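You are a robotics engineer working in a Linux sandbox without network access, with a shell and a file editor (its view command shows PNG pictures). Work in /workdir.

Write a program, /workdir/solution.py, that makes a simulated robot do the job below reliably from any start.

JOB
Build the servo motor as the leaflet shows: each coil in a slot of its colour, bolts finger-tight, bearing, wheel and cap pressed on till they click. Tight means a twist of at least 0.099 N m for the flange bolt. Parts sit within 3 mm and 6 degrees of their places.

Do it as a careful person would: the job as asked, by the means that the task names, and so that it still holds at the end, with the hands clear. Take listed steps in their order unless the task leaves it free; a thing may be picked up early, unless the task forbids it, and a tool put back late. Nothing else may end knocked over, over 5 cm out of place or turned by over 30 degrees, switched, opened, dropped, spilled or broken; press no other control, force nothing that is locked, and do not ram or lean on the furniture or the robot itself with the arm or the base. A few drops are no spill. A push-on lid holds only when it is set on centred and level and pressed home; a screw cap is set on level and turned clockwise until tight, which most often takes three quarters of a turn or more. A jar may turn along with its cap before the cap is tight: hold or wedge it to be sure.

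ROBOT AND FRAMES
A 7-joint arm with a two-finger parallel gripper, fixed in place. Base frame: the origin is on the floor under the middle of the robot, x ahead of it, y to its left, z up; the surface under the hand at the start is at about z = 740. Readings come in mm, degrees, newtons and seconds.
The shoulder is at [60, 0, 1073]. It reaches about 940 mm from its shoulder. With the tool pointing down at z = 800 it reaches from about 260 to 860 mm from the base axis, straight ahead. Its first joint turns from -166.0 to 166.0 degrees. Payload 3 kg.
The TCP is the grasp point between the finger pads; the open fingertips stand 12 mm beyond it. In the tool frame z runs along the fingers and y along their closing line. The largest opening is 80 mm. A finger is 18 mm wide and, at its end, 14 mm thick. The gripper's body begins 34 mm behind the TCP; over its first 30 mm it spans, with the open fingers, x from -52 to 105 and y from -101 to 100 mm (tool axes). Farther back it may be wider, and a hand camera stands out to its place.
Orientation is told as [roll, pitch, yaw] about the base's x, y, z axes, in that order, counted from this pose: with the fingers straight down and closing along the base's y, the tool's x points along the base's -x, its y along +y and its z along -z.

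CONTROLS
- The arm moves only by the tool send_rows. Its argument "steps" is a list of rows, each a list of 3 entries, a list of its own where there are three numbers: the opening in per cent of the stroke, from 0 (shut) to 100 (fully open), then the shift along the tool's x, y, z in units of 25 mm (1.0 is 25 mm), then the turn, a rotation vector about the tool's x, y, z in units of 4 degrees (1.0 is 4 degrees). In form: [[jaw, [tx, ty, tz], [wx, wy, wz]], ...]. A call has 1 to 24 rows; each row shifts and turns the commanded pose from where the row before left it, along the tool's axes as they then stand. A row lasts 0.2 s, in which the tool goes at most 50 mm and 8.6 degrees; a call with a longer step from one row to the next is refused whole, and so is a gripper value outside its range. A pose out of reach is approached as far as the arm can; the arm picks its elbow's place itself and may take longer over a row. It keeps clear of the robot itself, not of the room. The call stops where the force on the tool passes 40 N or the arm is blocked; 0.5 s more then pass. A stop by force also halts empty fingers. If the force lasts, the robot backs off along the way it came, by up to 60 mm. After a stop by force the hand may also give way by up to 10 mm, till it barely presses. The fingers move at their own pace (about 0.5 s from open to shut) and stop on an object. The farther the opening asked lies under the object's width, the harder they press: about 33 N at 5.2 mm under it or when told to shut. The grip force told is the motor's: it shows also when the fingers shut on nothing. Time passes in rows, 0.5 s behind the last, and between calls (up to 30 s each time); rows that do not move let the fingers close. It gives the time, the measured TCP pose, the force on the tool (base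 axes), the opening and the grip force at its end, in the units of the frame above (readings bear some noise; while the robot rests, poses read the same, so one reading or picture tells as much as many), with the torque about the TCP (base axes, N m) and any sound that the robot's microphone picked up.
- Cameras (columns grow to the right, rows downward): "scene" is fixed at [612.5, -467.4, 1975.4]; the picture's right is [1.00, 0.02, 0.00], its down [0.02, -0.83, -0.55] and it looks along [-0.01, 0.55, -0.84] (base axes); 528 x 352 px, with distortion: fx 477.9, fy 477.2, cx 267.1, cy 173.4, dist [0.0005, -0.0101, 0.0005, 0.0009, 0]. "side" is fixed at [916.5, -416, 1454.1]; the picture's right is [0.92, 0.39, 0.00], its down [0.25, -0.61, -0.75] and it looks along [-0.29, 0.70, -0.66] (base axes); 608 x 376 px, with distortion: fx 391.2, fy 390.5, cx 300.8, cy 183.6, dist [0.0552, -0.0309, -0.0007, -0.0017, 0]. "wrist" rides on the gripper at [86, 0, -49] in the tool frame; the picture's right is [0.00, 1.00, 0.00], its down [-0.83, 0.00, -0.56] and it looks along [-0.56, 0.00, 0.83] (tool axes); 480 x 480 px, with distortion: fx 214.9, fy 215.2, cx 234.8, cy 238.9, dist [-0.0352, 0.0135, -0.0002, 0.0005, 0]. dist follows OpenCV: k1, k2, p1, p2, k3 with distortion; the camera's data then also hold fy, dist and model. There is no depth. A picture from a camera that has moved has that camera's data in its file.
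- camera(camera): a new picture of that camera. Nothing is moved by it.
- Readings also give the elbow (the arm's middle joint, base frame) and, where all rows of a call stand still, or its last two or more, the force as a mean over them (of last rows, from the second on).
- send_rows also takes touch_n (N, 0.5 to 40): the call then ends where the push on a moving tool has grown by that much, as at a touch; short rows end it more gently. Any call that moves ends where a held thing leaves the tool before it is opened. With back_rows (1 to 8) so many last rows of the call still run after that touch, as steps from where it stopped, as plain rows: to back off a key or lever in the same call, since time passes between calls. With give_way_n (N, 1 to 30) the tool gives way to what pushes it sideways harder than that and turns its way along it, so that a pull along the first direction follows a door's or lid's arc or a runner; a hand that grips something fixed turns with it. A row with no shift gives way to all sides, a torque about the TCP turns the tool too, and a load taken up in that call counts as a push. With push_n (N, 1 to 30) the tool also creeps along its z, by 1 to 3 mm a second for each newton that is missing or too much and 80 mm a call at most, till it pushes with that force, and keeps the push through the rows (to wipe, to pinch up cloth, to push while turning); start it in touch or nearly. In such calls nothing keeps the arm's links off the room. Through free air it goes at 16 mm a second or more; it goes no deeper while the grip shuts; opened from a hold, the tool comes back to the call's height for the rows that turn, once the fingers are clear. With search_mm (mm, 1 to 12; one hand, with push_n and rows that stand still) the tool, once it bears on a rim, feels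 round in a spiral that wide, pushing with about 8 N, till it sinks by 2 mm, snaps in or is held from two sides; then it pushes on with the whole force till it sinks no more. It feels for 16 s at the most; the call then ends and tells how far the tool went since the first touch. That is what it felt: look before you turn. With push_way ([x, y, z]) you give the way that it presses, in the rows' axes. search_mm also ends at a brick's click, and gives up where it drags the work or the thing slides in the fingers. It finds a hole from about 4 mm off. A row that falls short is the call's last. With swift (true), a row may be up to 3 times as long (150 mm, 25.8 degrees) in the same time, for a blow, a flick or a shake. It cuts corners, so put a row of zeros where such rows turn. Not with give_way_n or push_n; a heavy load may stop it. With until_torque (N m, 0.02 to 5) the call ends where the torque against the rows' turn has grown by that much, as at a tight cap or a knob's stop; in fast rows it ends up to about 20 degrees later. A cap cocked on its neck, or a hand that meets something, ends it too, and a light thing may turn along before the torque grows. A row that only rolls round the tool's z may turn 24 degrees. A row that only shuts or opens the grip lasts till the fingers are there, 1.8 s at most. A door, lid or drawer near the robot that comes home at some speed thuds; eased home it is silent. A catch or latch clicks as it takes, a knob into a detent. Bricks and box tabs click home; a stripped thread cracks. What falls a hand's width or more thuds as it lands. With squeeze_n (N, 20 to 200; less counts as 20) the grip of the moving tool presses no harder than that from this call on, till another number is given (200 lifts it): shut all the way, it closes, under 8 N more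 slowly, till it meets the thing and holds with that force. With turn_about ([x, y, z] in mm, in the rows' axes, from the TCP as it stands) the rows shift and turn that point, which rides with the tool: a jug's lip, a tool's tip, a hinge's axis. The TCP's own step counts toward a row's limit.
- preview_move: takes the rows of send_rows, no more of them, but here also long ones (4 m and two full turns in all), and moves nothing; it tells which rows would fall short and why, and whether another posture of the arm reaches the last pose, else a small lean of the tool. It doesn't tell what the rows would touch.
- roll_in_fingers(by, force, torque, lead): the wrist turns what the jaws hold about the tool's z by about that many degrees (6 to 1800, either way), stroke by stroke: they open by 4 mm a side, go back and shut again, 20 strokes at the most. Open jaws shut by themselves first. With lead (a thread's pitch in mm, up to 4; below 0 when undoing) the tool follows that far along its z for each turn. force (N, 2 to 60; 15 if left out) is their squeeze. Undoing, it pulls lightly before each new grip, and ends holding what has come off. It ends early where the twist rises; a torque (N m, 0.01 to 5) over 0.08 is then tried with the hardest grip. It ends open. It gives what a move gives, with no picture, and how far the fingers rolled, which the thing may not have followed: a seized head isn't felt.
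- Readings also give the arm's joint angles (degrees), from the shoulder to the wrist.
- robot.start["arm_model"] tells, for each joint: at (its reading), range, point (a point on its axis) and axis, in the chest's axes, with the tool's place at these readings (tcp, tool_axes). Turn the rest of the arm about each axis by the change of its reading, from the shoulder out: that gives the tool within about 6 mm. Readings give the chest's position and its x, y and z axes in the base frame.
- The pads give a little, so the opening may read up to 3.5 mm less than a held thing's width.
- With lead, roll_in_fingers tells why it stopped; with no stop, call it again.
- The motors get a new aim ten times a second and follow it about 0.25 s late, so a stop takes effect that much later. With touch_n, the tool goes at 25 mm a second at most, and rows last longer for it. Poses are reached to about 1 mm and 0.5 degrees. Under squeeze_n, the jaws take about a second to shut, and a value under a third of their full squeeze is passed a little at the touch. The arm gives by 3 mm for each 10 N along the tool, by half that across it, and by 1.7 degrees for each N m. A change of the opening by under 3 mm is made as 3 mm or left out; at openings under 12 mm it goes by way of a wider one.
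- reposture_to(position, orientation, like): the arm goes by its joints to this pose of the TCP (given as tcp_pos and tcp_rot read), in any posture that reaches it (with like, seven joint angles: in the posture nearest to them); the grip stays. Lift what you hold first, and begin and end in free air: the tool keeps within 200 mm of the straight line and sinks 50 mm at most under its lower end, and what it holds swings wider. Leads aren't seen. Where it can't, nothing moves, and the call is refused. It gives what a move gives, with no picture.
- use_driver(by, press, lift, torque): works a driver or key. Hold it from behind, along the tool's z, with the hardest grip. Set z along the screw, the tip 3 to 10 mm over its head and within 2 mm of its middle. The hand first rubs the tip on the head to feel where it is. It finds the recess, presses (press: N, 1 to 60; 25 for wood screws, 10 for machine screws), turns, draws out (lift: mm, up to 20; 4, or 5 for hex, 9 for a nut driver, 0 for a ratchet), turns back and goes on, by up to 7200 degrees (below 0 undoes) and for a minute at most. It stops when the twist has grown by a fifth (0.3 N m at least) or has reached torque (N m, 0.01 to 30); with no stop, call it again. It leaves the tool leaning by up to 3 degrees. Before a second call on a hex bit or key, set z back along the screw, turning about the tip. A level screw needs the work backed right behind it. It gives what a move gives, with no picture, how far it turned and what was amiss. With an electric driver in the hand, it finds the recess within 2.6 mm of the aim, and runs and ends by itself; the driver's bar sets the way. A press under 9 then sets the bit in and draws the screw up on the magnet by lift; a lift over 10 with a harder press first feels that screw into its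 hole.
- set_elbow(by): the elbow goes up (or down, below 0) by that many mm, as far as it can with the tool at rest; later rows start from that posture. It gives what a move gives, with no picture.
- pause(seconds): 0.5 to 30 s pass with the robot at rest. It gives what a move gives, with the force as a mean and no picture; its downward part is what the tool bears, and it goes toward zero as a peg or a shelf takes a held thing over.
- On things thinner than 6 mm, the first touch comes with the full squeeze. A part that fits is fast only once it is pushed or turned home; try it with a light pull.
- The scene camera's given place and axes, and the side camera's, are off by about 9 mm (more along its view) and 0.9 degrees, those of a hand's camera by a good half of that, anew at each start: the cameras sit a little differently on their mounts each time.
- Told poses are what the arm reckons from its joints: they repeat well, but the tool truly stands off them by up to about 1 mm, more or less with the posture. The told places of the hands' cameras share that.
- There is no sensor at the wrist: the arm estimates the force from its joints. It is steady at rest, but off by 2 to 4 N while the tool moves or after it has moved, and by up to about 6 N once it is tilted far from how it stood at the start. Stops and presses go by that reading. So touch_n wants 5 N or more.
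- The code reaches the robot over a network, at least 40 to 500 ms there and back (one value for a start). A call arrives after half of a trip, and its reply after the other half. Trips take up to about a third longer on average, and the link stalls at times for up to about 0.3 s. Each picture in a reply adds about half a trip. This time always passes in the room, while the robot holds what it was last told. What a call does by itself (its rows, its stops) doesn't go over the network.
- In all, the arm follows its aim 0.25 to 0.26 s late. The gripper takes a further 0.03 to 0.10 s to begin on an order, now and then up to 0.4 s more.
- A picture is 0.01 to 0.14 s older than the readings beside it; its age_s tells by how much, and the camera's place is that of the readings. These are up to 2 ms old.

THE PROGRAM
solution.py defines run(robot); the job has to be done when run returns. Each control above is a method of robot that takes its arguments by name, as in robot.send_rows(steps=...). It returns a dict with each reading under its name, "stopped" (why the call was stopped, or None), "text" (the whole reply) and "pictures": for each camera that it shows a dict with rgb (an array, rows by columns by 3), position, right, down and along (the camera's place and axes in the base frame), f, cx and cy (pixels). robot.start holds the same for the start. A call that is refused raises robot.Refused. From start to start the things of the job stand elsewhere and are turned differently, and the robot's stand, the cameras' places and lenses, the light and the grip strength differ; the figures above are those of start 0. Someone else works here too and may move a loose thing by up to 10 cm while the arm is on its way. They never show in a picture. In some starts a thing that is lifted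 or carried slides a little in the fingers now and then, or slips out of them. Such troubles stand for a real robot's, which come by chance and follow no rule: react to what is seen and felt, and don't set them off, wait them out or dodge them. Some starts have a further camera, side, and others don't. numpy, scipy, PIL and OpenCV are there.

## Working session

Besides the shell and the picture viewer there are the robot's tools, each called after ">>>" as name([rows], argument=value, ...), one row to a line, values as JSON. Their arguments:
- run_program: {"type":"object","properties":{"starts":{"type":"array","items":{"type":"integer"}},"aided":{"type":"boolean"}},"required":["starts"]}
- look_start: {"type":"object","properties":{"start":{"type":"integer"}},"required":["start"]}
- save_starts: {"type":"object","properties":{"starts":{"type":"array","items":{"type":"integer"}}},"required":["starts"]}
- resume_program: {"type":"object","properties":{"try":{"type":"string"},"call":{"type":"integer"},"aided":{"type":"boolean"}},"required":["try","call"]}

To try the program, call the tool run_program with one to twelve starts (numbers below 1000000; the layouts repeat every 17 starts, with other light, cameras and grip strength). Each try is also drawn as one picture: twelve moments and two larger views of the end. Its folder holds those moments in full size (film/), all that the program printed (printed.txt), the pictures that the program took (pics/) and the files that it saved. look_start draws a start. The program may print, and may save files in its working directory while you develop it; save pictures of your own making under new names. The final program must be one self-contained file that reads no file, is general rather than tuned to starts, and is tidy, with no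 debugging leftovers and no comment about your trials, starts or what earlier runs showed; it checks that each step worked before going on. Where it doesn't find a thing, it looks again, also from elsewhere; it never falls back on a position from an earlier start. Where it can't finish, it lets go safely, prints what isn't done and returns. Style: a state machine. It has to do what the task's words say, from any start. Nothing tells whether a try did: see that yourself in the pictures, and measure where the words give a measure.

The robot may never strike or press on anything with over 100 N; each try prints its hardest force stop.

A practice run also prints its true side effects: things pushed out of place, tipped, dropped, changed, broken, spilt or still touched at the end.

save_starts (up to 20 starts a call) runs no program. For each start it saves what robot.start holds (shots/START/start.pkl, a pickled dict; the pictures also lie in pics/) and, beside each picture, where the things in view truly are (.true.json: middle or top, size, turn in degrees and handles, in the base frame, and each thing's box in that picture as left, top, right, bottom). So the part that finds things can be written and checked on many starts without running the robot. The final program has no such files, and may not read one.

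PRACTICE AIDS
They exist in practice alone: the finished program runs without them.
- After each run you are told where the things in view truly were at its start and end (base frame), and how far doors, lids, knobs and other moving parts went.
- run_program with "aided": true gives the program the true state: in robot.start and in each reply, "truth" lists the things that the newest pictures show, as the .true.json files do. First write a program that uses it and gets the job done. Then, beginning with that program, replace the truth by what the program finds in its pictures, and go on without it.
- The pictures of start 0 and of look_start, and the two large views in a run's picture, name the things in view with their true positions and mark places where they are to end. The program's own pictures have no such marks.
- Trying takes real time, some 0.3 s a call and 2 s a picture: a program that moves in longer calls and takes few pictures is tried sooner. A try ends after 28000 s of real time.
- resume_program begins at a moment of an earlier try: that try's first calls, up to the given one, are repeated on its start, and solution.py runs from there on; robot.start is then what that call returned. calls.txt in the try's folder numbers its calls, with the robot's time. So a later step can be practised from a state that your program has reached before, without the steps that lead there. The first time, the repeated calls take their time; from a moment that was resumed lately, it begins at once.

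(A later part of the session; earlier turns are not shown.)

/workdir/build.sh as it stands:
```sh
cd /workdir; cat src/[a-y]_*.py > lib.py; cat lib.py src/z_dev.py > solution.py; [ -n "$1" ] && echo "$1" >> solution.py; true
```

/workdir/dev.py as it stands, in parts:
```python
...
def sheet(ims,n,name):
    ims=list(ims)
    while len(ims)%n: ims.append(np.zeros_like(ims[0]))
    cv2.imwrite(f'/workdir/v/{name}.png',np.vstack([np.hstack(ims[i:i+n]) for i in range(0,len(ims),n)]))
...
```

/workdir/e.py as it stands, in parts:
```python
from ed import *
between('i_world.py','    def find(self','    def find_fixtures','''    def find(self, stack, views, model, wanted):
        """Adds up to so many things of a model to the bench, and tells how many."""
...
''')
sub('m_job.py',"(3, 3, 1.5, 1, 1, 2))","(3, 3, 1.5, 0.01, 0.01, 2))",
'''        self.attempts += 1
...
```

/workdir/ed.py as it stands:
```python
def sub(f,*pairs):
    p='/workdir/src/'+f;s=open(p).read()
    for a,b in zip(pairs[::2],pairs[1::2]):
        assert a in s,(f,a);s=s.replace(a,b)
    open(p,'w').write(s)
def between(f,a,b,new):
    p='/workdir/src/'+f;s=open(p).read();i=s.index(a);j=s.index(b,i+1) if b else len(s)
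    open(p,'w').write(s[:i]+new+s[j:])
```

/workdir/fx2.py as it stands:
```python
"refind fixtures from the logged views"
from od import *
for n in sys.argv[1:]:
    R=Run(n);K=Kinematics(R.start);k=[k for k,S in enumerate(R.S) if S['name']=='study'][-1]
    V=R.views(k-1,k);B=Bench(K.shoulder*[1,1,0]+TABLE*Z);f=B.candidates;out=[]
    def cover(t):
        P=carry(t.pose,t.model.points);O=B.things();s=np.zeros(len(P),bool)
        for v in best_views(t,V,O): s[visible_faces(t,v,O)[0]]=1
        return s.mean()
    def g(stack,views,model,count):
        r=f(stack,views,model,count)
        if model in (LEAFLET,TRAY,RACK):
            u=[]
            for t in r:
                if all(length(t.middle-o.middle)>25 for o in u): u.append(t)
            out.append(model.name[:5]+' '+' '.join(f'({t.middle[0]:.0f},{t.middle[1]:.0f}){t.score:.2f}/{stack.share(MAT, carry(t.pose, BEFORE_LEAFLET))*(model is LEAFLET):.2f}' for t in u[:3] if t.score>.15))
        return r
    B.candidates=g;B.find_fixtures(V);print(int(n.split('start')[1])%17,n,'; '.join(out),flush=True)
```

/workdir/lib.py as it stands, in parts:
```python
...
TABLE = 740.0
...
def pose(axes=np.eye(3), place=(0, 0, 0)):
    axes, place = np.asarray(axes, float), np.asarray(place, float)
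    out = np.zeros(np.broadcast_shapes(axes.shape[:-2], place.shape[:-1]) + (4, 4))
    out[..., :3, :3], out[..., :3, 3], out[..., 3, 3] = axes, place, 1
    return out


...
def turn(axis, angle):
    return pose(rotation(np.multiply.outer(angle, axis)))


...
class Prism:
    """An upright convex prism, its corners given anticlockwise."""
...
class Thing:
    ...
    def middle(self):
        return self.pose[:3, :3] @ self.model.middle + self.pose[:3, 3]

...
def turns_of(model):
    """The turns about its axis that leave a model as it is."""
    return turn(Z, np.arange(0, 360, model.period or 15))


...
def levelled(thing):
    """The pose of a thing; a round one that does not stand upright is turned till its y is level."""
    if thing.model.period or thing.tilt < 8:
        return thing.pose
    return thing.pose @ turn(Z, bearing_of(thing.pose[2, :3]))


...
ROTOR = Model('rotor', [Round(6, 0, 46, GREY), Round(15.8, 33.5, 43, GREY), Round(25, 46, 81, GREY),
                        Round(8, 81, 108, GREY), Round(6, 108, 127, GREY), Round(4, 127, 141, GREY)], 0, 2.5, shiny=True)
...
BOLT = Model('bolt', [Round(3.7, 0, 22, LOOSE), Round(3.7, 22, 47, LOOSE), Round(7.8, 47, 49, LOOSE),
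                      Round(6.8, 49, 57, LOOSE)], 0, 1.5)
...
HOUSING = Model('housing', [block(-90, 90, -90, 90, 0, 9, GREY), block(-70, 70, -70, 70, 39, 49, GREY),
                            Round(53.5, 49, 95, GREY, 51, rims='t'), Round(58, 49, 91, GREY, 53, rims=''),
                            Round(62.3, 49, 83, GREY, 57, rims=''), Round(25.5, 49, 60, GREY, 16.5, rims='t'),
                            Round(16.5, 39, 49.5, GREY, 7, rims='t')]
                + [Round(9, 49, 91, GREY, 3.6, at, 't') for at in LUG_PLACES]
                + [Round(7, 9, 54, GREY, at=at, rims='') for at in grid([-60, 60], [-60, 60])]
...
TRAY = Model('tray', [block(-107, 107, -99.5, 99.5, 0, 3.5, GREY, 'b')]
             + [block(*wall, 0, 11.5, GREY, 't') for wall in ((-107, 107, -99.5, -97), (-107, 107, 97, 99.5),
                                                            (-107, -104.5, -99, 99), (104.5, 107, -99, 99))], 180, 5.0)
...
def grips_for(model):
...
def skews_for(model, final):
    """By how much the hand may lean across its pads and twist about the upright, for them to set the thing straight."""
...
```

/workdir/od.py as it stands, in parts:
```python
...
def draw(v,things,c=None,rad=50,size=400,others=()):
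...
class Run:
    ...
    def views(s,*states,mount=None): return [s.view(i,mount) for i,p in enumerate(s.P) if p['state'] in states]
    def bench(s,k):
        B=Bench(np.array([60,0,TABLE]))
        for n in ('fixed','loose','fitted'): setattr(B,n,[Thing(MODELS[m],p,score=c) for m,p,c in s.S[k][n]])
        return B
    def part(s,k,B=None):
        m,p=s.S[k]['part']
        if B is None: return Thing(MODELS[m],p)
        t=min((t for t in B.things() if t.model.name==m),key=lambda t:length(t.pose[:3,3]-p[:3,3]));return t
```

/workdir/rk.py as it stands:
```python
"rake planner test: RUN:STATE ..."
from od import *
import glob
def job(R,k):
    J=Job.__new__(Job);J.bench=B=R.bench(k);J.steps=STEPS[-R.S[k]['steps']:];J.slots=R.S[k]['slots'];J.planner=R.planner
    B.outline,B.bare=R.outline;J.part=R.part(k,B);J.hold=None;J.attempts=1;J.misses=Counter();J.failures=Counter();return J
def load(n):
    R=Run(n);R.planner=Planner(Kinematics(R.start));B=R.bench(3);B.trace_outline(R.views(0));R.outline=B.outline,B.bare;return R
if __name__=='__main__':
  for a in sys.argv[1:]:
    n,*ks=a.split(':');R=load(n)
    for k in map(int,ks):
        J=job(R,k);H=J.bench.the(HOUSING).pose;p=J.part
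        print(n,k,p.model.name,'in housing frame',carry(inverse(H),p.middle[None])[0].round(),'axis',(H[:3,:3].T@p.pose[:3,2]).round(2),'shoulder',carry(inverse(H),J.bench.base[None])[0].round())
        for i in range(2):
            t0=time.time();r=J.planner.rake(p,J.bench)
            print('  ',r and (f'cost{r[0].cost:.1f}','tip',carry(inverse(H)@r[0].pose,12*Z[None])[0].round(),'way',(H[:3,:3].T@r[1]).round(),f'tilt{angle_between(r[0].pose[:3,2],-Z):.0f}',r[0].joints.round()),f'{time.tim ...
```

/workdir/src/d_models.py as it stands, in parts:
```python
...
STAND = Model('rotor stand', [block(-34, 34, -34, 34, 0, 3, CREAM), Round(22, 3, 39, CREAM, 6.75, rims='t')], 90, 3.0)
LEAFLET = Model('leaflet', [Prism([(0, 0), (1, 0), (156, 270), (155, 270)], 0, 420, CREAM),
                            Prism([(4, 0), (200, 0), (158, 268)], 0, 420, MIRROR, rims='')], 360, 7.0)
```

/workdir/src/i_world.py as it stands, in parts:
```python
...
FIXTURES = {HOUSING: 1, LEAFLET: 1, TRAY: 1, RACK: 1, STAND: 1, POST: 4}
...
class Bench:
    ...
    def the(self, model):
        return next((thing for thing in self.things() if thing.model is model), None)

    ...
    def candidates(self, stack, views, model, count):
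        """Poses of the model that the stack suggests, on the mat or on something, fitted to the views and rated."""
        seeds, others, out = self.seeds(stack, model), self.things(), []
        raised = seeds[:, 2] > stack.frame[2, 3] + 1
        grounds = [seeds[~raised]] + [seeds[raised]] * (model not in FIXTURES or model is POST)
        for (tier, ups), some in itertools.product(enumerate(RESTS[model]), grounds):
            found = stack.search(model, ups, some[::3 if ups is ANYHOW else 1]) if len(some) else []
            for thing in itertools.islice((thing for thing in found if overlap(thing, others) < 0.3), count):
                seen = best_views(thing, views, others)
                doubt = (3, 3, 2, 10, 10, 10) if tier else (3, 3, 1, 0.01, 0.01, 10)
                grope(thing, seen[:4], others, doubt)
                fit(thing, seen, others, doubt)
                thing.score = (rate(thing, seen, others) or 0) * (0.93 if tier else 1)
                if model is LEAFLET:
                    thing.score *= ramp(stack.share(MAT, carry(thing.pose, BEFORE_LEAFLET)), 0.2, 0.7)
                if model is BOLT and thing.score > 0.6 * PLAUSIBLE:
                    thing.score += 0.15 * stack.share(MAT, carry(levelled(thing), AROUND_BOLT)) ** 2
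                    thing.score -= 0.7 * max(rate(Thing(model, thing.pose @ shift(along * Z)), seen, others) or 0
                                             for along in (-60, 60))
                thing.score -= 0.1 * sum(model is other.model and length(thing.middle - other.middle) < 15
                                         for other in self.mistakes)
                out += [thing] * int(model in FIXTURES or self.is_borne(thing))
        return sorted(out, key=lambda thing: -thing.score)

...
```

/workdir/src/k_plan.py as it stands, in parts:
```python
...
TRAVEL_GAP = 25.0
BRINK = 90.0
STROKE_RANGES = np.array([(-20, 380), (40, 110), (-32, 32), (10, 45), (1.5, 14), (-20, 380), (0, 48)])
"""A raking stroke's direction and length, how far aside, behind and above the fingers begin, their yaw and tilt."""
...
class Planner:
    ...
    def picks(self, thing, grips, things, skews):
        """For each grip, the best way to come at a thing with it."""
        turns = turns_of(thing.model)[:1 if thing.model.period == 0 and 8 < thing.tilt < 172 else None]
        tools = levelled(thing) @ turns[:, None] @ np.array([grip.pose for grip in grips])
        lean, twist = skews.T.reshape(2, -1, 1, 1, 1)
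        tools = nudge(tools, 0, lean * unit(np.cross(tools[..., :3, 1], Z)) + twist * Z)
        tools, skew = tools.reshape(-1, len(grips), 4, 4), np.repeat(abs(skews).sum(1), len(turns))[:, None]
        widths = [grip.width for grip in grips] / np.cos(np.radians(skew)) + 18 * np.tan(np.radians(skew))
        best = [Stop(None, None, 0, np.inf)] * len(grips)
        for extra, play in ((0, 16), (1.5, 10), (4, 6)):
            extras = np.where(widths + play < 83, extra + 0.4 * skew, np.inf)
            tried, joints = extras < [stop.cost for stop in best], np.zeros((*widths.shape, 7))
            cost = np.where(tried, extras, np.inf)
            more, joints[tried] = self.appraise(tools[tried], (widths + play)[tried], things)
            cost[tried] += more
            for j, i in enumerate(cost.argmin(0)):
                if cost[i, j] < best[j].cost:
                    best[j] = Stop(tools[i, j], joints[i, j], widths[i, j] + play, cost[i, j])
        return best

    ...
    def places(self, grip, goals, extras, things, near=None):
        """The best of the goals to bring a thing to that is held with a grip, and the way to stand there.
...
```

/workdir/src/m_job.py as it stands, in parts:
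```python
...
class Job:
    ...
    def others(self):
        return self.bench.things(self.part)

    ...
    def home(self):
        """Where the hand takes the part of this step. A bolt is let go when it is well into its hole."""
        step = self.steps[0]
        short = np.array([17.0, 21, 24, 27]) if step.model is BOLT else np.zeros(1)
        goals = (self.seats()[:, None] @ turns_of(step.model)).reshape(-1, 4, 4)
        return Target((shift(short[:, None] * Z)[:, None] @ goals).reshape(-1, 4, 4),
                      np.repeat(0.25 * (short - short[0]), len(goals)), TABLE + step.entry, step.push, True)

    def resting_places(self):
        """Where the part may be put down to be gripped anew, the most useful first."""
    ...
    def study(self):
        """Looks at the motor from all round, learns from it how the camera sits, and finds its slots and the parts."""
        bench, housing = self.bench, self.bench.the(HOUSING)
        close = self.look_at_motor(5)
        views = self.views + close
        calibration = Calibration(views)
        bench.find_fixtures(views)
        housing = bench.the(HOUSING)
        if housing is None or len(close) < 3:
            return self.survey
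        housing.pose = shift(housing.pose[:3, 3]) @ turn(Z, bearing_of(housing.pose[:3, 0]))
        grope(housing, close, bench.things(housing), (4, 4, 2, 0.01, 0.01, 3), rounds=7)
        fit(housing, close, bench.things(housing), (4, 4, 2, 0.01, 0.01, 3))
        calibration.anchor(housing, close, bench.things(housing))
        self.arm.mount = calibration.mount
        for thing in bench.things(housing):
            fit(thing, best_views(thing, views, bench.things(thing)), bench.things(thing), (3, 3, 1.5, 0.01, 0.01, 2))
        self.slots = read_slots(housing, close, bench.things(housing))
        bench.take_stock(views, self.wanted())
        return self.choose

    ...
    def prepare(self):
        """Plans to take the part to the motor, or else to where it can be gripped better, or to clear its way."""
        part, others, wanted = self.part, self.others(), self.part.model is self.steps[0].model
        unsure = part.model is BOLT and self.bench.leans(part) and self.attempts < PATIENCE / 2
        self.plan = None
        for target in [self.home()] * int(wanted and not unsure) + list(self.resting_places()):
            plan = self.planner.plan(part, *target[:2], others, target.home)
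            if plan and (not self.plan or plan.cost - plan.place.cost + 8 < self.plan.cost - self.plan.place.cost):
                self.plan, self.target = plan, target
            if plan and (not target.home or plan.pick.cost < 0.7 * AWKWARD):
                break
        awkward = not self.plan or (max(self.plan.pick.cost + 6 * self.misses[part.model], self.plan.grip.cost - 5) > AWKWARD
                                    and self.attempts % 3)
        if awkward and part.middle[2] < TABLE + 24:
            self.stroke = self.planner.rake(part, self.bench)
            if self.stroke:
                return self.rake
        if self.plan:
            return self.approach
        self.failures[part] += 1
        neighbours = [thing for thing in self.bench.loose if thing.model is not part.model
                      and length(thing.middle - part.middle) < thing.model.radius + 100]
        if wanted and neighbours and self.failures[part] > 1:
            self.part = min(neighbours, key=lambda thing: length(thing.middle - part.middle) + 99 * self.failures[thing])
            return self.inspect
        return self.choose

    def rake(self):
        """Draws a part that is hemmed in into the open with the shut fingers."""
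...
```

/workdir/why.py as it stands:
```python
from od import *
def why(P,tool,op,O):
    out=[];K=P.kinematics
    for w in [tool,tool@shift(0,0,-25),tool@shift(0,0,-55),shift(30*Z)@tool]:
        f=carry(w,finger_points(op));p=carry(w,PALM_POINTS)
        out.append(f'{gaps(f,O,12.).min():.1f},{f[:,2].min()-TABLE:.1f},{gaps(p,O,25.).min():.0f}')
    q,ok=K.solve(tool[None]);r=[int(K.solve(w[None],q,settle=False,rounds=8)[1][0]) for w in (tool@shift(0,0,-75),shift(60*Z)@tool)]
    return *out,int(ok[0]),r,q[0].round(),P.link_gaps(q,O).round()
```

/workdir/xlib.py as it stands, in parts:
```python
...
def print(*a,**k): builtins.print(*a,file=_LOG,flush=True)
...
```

```bash
cd /workdir && cat > q.py <<'EOF'
from ed import *
sub('i_world.py',"if tier else (3, 3, 1, 0.01, 0.01, 10)","if tier else (3, 3, 0.01 if model in FIXTURES else 1, 0.01, 0.01, 10)")
sub('m_job.py',"(3, 3, 1.5, 0.01, 0.01, 2))","(3, 3, 0.01, 0.01, 0.01, 2))")
sub('k_plan.py',"""        turns = turns_of(thing.model)[:1 if thing.model.period == 0 and 8 < thing.tilt < 172 else None]
""","""        lying = thing.model.period == 0 and 8 < thing.tilt < 172
        turns = turn(Z, ROLLS[:1 if thing.model is BOLT else None]) if lying else turns_of(thing.model)
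""","BRINK = 90.0\n","ROLLS = np.array([0, 9, -9, 18, -18])\nBRINK = 90.0\n")
sub('m_job.py',"part.middle[2] < TABLE + 24","part.middle[2] < TABLE + 29.5")
EOF
python3 q.py; sh build.sh; sed -i "s|/{stack.share(MAT, carry(t.pose, BEFORE_LEAFLET))\*(model is LEAFLET):.2f}||; s/t.score>.15/t.score>.2/; s/(LEAFLET,TRAY,RACK)/(LEAFLET,TRAY,RACK,HOUSING,STAND)/; s/u\[:3\]/u[:2]/" fx2.py
cat > q.py <<'EOF'
from rk import *
R=load('018_start107');k=129
J=job(R,k);H=J.bench.the(HOUSING).pose;p=J.part;P=J.planner;B=J.bench
B.fixed.remove(B.the(TRAY))
G=grips_for(ROTOR);K=P.picks(p,G,J.others(),skews_for(ROTOR,False))
for g,s in zip(G,K):
    if np.isfinite(s.cost): print(g.width,g.cost,g.final,g.pose[:3,3].round(),g.pose[:3,2].round(2),round(s.cost,1),[round(P.places(g,*t[:2],J.others())[1].cost,1) for t in [J.home(),*J.resting_places()]])
r=P.rake(p,B);print(r and (r[0].cost,r[0].pose[:3,3],r[1]))
from why import why
for g in G:
  if g.width==50 and abs(g.pose[2,3]-62)<1 and abs(g.pose[2,2])<.6:
    for a in (0,18,-18): print(g.pose[:3,2],g.pose[:3,0],a,*why(P,levelled(p)@turn(Z,a)@g.pose,56,J.others()))
EOF
(timeout 570 python3 fx2.py 018_start107 017_start87 018_start109 014_start68 014_start69 018_start118 014_start84 > /tmp/a.txt 2>&1 &  timeout 500 python3 q.py > /tmp/b.txt 2>&1; wait); cat /tmp/a.txt /tmp/b.txt
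```

```text
5 018_start107 housi (650,-200)0.63; leafl (969,-29)0.41; tray (601,69)0.47; rack (490,-200)0.52 (490,-239)0.34; rotor (725,-370)0.73
2 017_start87 housi (460,389)0.54; leafl (672,654)0.50; tray (233,544)0.44; rack (347,276)0.44 (384,240)0.26; rotor (633,321)0.56
7 018_start109 housi (459,460)0.61; leafl (683,706)0.54; tray (234,615)0.53; rack (346,347)0.48 (379,314)0.27; rotor (633,393)0.73
0 014_start68 housi (601,318)0.57; leafl (830,581)0.47 (921,470)0.22; tray (375,473)0.44; rack (488,205)0.43 (458,235)0.31; rotor (774,251)0.73
1 014_start69 housi (531,389)0.62; leafl (722,669)0.36; tray (310,531)0.53; rack (418,276)0.51 (451,244)0.28; rotor (705,322)0.74
16 018_start118 housi (388,460)0.61; leafl (532,793)0.48; tray (163,614)0.54; rack (275,347)0.41 (308,315)0.30; rotor (562,393)0.69
16 014_start84 housi (389,460)0.60; leafl (532,791)0.30; tray (163,616)0.51; rack (277,347)0.35 (244,380)0.23; rotor (562,393)0.63
50 8 False [ 6.  0. 62.] [-0.79  0.   -0.62] 8.6 [np.float64(inf), np.float64(4.7), np.float64(4.8)]
50 8 False [ 6.  0. 62.] [-0.87  0.   -0.5 ] 12.7 [np.float64(inf), np.float64(4.8), np.float64(2.1)]
50 8 False [ 6.  0. 62.] [-0.87  0.   -0.5 ] 5.0 [np.float64(inf), np.float64(7.7), np.float64(2.1)]
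50 8 False [ 5.  0. 62.] [-0.97  0.   -0.26] 6.7 [np.float64(inf), np.float64(inf), np.float64(0.8)]
50 8 False [ 5.  0. 62.] [-0.97  0.   -0.26] 4.0 [np.float64(inf), np.float64(inf), np.float64(0.9)]
50 8 False [ 6.  0. 68.] [-0.79  0.   -0.62] 9.7 [np.float64(inf), np.float64(4.6), np.float64(5.0)]
50 8 False [ 6.  0. 68.] [-0.87  0.   -0.5 ] 5.6 [np.float64(inf), np.float64(5.9), np.float64(2.2)]
50 8 False [ 5.  0. 68.] [-0.97  0.   -0.26] 5.3 [np.float64(inf), np.float64(inf), np.float64(0.8)]
50 8 False [ 5.  0. 68.] [-0.97  0.   -0.26] 2.6 [np.float64(inf), np.float64(inf), np.float64(0.9)]
50 8 False [ 3.  0. 68.] [-1.  0. -0.] 7.6 [np.float64(inf), np.float64(inf), np.float64(0.6)]
(np.float64(-2.259493241774292), array([786.75, -83.56, 768.45]), array([-14.41, -42.98,   0.  ]))
[-0.87  0.   -0.5 ] [-0.5   0.    0.87] 0 12.0,15.8,-14 12.0,37.5,-6 12.0,63.5,1 12.0,45.8,-0 1 [1, 1] [  3.  68. -12.  58. -21.  62. 111.] [11.]
[-0.87  0.   -0.5 ] [-0.5   0.    0.87] 18 9.2,3.3,-31 11.6,23.9,-31 12.0,48.6,-28 12.0,33.3,-18 0 [0, 0] [  3.  85. -20.  25.  -6.  92.  95.] [-3.]
[-0.87  0.   -0.5 ] [-0.5   0.    0.87] -18 12.0,3.3,8 12.0,23.9,22 12.0,48.6,25 12.0,33.3,23 1 [1, 1] [ 23.  67. -38.  80.   1.  33. 114.] [41.]
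[-0.87  0.   -0.5 ] [ 0.5   0.   -0.87] 0 12.0,15.8,-14 12.0,37.5,-6 12.0,63.5,1 12.0,45.8,-0 1 [1, 1] [ -4.  67.  -0.  57. -33.  64. -65.] [8.]
[-0.87  0.   -0.5 ] [ 0.5   0.   -0.87] 18 9.2,3.3,-31 11.6,23.9,-31 12.0,48.6,-28 12.0,33.3,-18 0 [0, 0] [  3.  85. -20.  25.  -6.  92. -85.] [-7.]
[-0.87  0.   -0.5 ] [ 0.5   0.   -0.87] -18 12.0,3.3,8 12.0,23.9,22 12.0,48.6,25 12.0,33.3,23 1 [1, 1] [ -5.  58.  -0.  77. -51.  43. -41.] [41.]
[-0.97  0.   -0.26] [-0.26  0.    0.97] 0 12.0,15.8,-10 12.0,40.0,-0 12.0,69.0,11 12.0,45.8,2 1 [1, 1] [ -4.  64.  -5.  64. -13.  55. 103.] [22.]
[-0.97  0.   -0.26] [-0.26  0.    0.97] 18 10.7,3.3,-29 12.0,26.3,-27 12.0,53.8,-22 12.0,33.3,-16 0 [0, 0] [ -3.  83. -11.  25.  -2.  90.  93.] [2.]
[-0.97  0.   -0.26] [-0.26  0.    0.97] -18 12.0,3.3,9 12.0,26.3,18 12.0,53.8,25 12.0,33.3,15 1 [1, 1] [  8.  58. -20.  85.  -3.  24. 106.] [31.]
[-0.97  0.   -0.26] [ 0.26  0.   -0.97] 0 12.0,15.8,-10 12.0,40.0,-0 12.0,69.0,11 12.0,45.8,2 1 [1, 1] [ -7.  63.  -0.  63. -18.  56. -74.] [19.]
[-0.97  0.   -0.26] [ 0.26  0.   -0.97] 18 10.7,3.3,-29 12.0,26.3,-27 12.0,53.8,-22 12.0,33.3,-16 0 [0, 0] [ -3.  83. -11.  25.  -2.  90. -87.] [-2.]
[-0.97  0.   -0.26] [ 0.26  0.   -0.97] -18 12.0,3.3,9 12.0,26.3,18 12.0,53.8,25 12.0,33.3,15 1 [1, 1] [ -8.  56.  -1.  83. -34.  28. -56.] [35.]
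[-1.  0. -0.] [-0.  0.  1.] 0 12.0,15.8,-7 12.0,40.8,2 12.0,70.8,17 12.0,45.8,5 1 [1, 1] [-10.  62.  -0.  66.  -0.  52.  92.] [13.]
[-1.  0. -0.] [-0.  0.  1.] 18 12.0,3.3,-27 12.0,27.1,-23 12.0,55.6,-17 12.0,33.3,-14 0 [0, 0] [-10.  82.   0.  26.   0.  90.  92.] [5.]
[-1.  0. -0.] [-0.  0.  1.] -18 12.0,3.3,1 12.0,27.1,6 12.0,55.6,19 12.0,33.3,8 1 [1, 1] [-10.  55.  -0.  86.  -2.  21.  94.] [-1.]
[-1.  0. -0.] [ 0.  0. -1.] 0 12.0,15.8,-7 12.0,40.8,2 12.0,70.8,17 12.0,45.8,5 1 [1, 1] [-10.  62.  -0.  66.   0.  52. -88.] [18.]
[-1.  0. -0.] [ 0.  0. -1.] 18 12.0,3.3,-27 12.0,27.1,-23 12.0,55.6,-17 12.0,33.3,-14 0 [0, 0] [-10.  82.   0.  26.   0.  90. -88.] [2.]
[-1.  0. -0.] [ 0.  0. -1.] -18 12.0,3.3,1 12.0,27.1,6 12.0,55.6,19 12.0,33.3,8 1 [1, 1] [-10.  55.  -0.  86.  -2.  21. -86.] [7.]
[-0.94  0.    0.34] [0.34 0.   0.94] 0 12.0,15.8,-2 12.0,39.3,-2 12.0,67.5,13 12.0,45.8,6 1 [1, 1] [-14.  63.   0.  64.  24.  56.  74.] [-1.]
[-0.94  0.    0.34] [0.34 0.   0.94] 18 12.0,3.3,-25 12.0,25.6,-19 12.0,52.4,-11 12.0,33.3,-10 0 [0, 0] [-19.  84.  16.  26.   3.  89.  90.] [10.]
[-0.94  0.    0.34] [0.34 0.   0.94] -18 12.0,3.3,-5 12.0,25.6,-3 12.0,52.4,-5 12.0,33.3,-1 1 [1, 1] [-12.  56.   1.  83.  41.  30.  53.] [-24.]
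[-0.94  0.    0.34] [-0.34  0.   -0.94] 0 12.0,15.8,-2 12.0,39.3,-2 12.0,67.5,13 12.0,45.8,6 1 [1, 1] [ -14.   63.    0.   64.   24.   56. -106.] [3.]
[-0.94  0.    0.34] [-0.34  0.   -0.94] 18 12.0,3.3,-25 12.0,25.6,-19 12.0,52.4,-11 12.0,33.3,-10 0 [0, 0] [-19.  84.  16.  26.   3.  89. -90.] [7.]
[-0.94  0.    0.34] [-0.34  0.   -0.94] -18 12.0,3.3,-5 12.0,25.6,-3 12.0,52.4,-5 12.0,33.3,-1 1 [1, 1] [ -12.   56.    1.   83.   41.   30. -127.] [-13.]
[-0.94  0.    0.34] [0.34 0.   0.94] 0 12.0,20.8,-2 12.0,44.3,2 12.0,72.5,14 12.0,50.8,9 1 [1, 1] [-14.  63.   0.  65.  24.  56.  74.] [4.]
[-0.94  0.    0.34] [0.34 0.   0.94] 18 12.0,8.1,-24 12.0,30.4,-18 12.0,57.2,-10 12.0,38.1,-9 0 [0, 0] [-19.  83.  14.  25.   4.  90.  90.] [12.]
[-0.94  0.    0.34] [0.34 0.   0.94] -18 12.0,8.1,-4 12.0,30.4,-3 12.0,57.2,-3 12.0,38.1,-2 1 [1, 1] [-12.  55.   1.  84.  41.  30.  53.] [-24.]
[-0.94  0.    0.34] [-0.34  0.   -0.94] 0 12.0,20.8,-2 12.0,44.3,2 12.0,72.5,14 12.0,50.8,9 1 [1, 1] [ -14.   63.    0.   65.   24.   56. -106.] [8.]
[-0.94  0.    0.34] [-0.34  0.   -0.94] 18 12.0,8.1,-24 12.0,30.4,-18 12.0,57.2,-10 12.0,38.1,-9 0 [0, 0] [-19.  83.  14.  25.   4.  90. -90.] [9.]
[-0.94  0.    0.34] [-0.34  0.   -0.94] -18 12.0,8.1,-4 12.0,30.4,-3 12.0,57.2,-3 12.0,38.1,-2 1 [1, 1] [ -12.   55.    1.   84.   41.   30. -127.] [-14.]
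```

```bash
cd /workdir && cat > q.py <<'EOF'
from ed import *
sub('d_models.py',"Prism([(0, 0), (1, 0), (156, 270), (155, 270)]","Prism([(0, 5), (1, 5), (156, 275), (155, 275)]","Prism([(4, 0), (200, 0), (158, 268)]","Prism([(1, 0), (200, 0), (158, 273)]")
EOF
python3 q.py; sh build.sh; (timeout 300 python3 fx2.py 018_start107 014_start68 014_start69 014_start84 > /tmp/a.txt 2>&1 &) ; grep -n "^[A-Z]" runs/018_start102/log.txt | grep -v "^[0-9]*:\(CHOOSE\|LOSE\|SEARCH\|RELEASE\|INSPECT\)" | awk '/yellow|SKIP/' | cut -d: -f2 | cut -c1-75 | sed -n '14,90p'
```

```text
ACCEPT [59] yellow coil [574.4 345.1 822.5] yaw135.0 tilt0.0 s0.42 real496 
PREPARE [62] yellow coil [540.7 437.5 750.4] yaw47.0 tilt90.0 s0.62 real509
RAKE [63] yellow coil [540.7 437.5 750.4] yaw47.0 tilt90.0 s0.62 real527 cp
PREPARE [68] yellow coil [510.8 414.6 750.2] yaw41.1 tilt90.0 s0.63 real589
RAKE [69] yellow coil [510.8 414.6 750.2] yaw41.1 tilt90.0 s0.63 real604 cp
PREPARE [74] yellow coil [491.9 386.  750.1] yaw49.1 tilt90.0 s0.61 real677
PREPARE [77] yellow coil [491.6 386.2 750.2] yaw45.8 tilt90.0 s0.67 real713
PREPARE [85] yellow coil [491.7 385.8 750.1] yaw31.3 tilt89.9 s0.61 real828
RAKE [86] yellow coil [491.7 385.8 750.1] yaw31.3 tilt89.9 s0.61 real846 cp
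PREPARE [91] yellow coil [469.8 364.3 750.1] yaw41.1 tilt90.0 s0.65 real928
PREPARE [94] yellow coil [469.5 364.1 750.1] yaw35.3 tilt90.0 s0.65 real971
PREPARE [104] yellow coil [469.3 364.2 750.1] yaw49.0 tilt90.0 s0.67 real10
PREPARE [107] yellow coil [469.3 364.  750.2] yaw42.2 tilt89.9 s0.70 real10
PREPARE [110] yellow coil [469.4 364.1 750.1] yaw30.7 tilt89.9 s0.70 real11
PREPARE [113] yellow coil [469.3 364.2 750. ] yaw52.7 tilt90.0 s0.66 real11
PREPARE [116] yellow coil [469.5 364.2 750. ] yaw38.0 tilt89.9 s0.64 real12
PREPARE [119] yellow coil [469.2 364.4 750.1] yaw43.0 tilt89.9 s0.68 real12
PREPARE [122] yellow coil [469.2 364.4 750.1] yaw40.8 tilt89.9 s0.66 real12
PREPARE [125] yellow coil [469.5 364.1 750.1] yaw43.1 tilt89.9 s0.66 real13
PREPARE [128] yellow coil [469.8 364.  750.1] yaw55.9 tilt90.0 s0.66 real13
SKIP
```

```bash
cd /workdir && cat /tmp/a.txt; grep "^PREPARE\|plan \|^RAKE\|^GRASP\|^CARRY\|^INSERT\|^APPROACH" runs/018_start102/log.txt | sed -n '/\[4[0-9]\]/,/\[107\]/p' | cut -c1-110 | head -50; cat > q.py <<'EOF'
from rk import *
R=load('018_start102')
ims=[]
for k in (62,74,104):
    B=R.bench(k);p=R.part(k,B);ims+=[draw(v,[p]) for v in R.views(k-1)]
sheet(ims[0::2]+ims[1::2],3,'a')
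EOF
timeout 300 python3 q.py
```

```text
PREPARE [42] yellow coil [358.2 251.8 770.4] yaw-90.8 tilt0.1 s0.61 real416 cpu122
   plan home=True w21 grip0.0 pick1.4/0 open37 place2.4/0 [574.4 345.1 792. ]
APPROACH [43] yellow coil [358.2 251.8 770.4] yaw-90.8 tilt0.1 s0.61 real417 cpu123
GRASP [44] yellow coil [358.4 251.9 770.3] yaw-90.7 tilt0.1 s0.62 real422 cpu123
CARRY [45] yellow coil [358.2 251.9 829.7] yaw-89.6 tilt0.9 s0.62 real430 cpu123
INSERT [46] yellow coil [591.1 281.8 908.9] yaw-104.5 tilt0.8 s0.62 real435 cpu123
PREPARE [52] yellow coil [527.  227.4 770.4] yaw135.1 tilt0.1 s0.63 real462 cpu124
   plan home=True w21 grip0.0 pick3.0/0 open37 place2.4/0 [574.4 345.1 792. ]
APPROACH [53] yellow coil [527.  227.4 770.4] yaw135.1 tilt0.1 s0.63 real462 cpu124
GRASP [54] yellow coil [526.9 227.3 770.4] yaw135.7 tilt0.1 s0.63 real466 cpu125
CARRY [55] yellow coil [526.2 227.9 830.2] yaw136.6 tilt1.0 s0.63 real475 cpu125
INSERT [56] yellow coil [574.1 346.3 908.1] yaw135.9 tilt0.2 s0.63 real480 cpu125
PREPARE [62] yellow coil [540.7 437.5 750.4] yaw47.0 tilt90.0 s0.62 real509 cpu128
RAKE [63] yellow coil [540.7 437.5 750.4] yaw47.0 tilt90.0 s0.62 real527 cpu141
PREPARE [68] yellow coil [510.8 414.6 750.2] yaw41.1 tilt90.0 s0.63 real589 cpu151
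RAKE [69] yellow coil [510.8 414.6 750.2] yaw41.1 tilt90.0 s0.63 real604 cpu164
PREPARE [74] yellow coil [491.9 386.  750.1] yaw49.1 tilt90.0 s0.61 real677 cpu178
PREPARE [77] yellow coil [491.6 386.2 750.2] yaw45.8 tilt90.0 s0.67 real713 cpu197
PREPARE [79] bolt [449.7 318.3 745.2] yaw51.9 tilt83.8 s0.42 real747 cpu214
   plan home=False w8 grip1.8 pick22.9/21 open45 place1.4/22 [180.  692.5 744. ]
RAKE [80] bolt [449.7 318.3 745.2] yaw51.9 tilt83.8 s0.42 real760 cpu226
PREPARE [85] yellow coil [491.7 385.8 750.1] yaw31.3 tilt89.9 s0.61 real828 cpu236
RAKE [86] yellow coil [491.7 385.8 750.1] yaw31.3 tilt89.9 s0.61 real846 cpu252
PREPARE [91] yellow coil [469.8 364.3 750.1] yaw41.1 tilt90.0 s0.65 real928 cpu267
PREPARE [94] yellow coil [469.5 364.1 750.1] yaw35.3 tilt90.0 s0.65 real971 cpu285
PREPARE [96] bolt [418.1 313.3 746.2] yaw80.3 tilt85.5 s0.28 real1006 cpu301
   plan home=False w8 grip0.4 pick8.1/30 open24 place2.3/30 [180.  692.5 744. ]
APPROACH [97] bolt [418.1 313.3 746.2] yaw80.3 tilt85.5 s0.28 real1009 cpu304
GRASP [98] bolt [418.5 313.8 746.2] yaw80.0 tilt85.4 s0.33 real1020 cpu305
CARRY [99] bolt [418.5 314.9 807. ] yaw82.5 tilt85.8 s0.33 real1032 cpu305
INSERT [100] bolt [178.9 664.2 779.3] yaw118.4 tilt83.2 s0.33 real1041 cpu306
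PREPARE [104] yellow coil [469.3 364.2 750.1] yaw49.0 tilt90.0 s0.67 real1062 cpu307
PREPARE [107] yellow coil [469.3 364.  750.2] yaw42.2 tilt89.9 s0.70 real1095 cpu322
```

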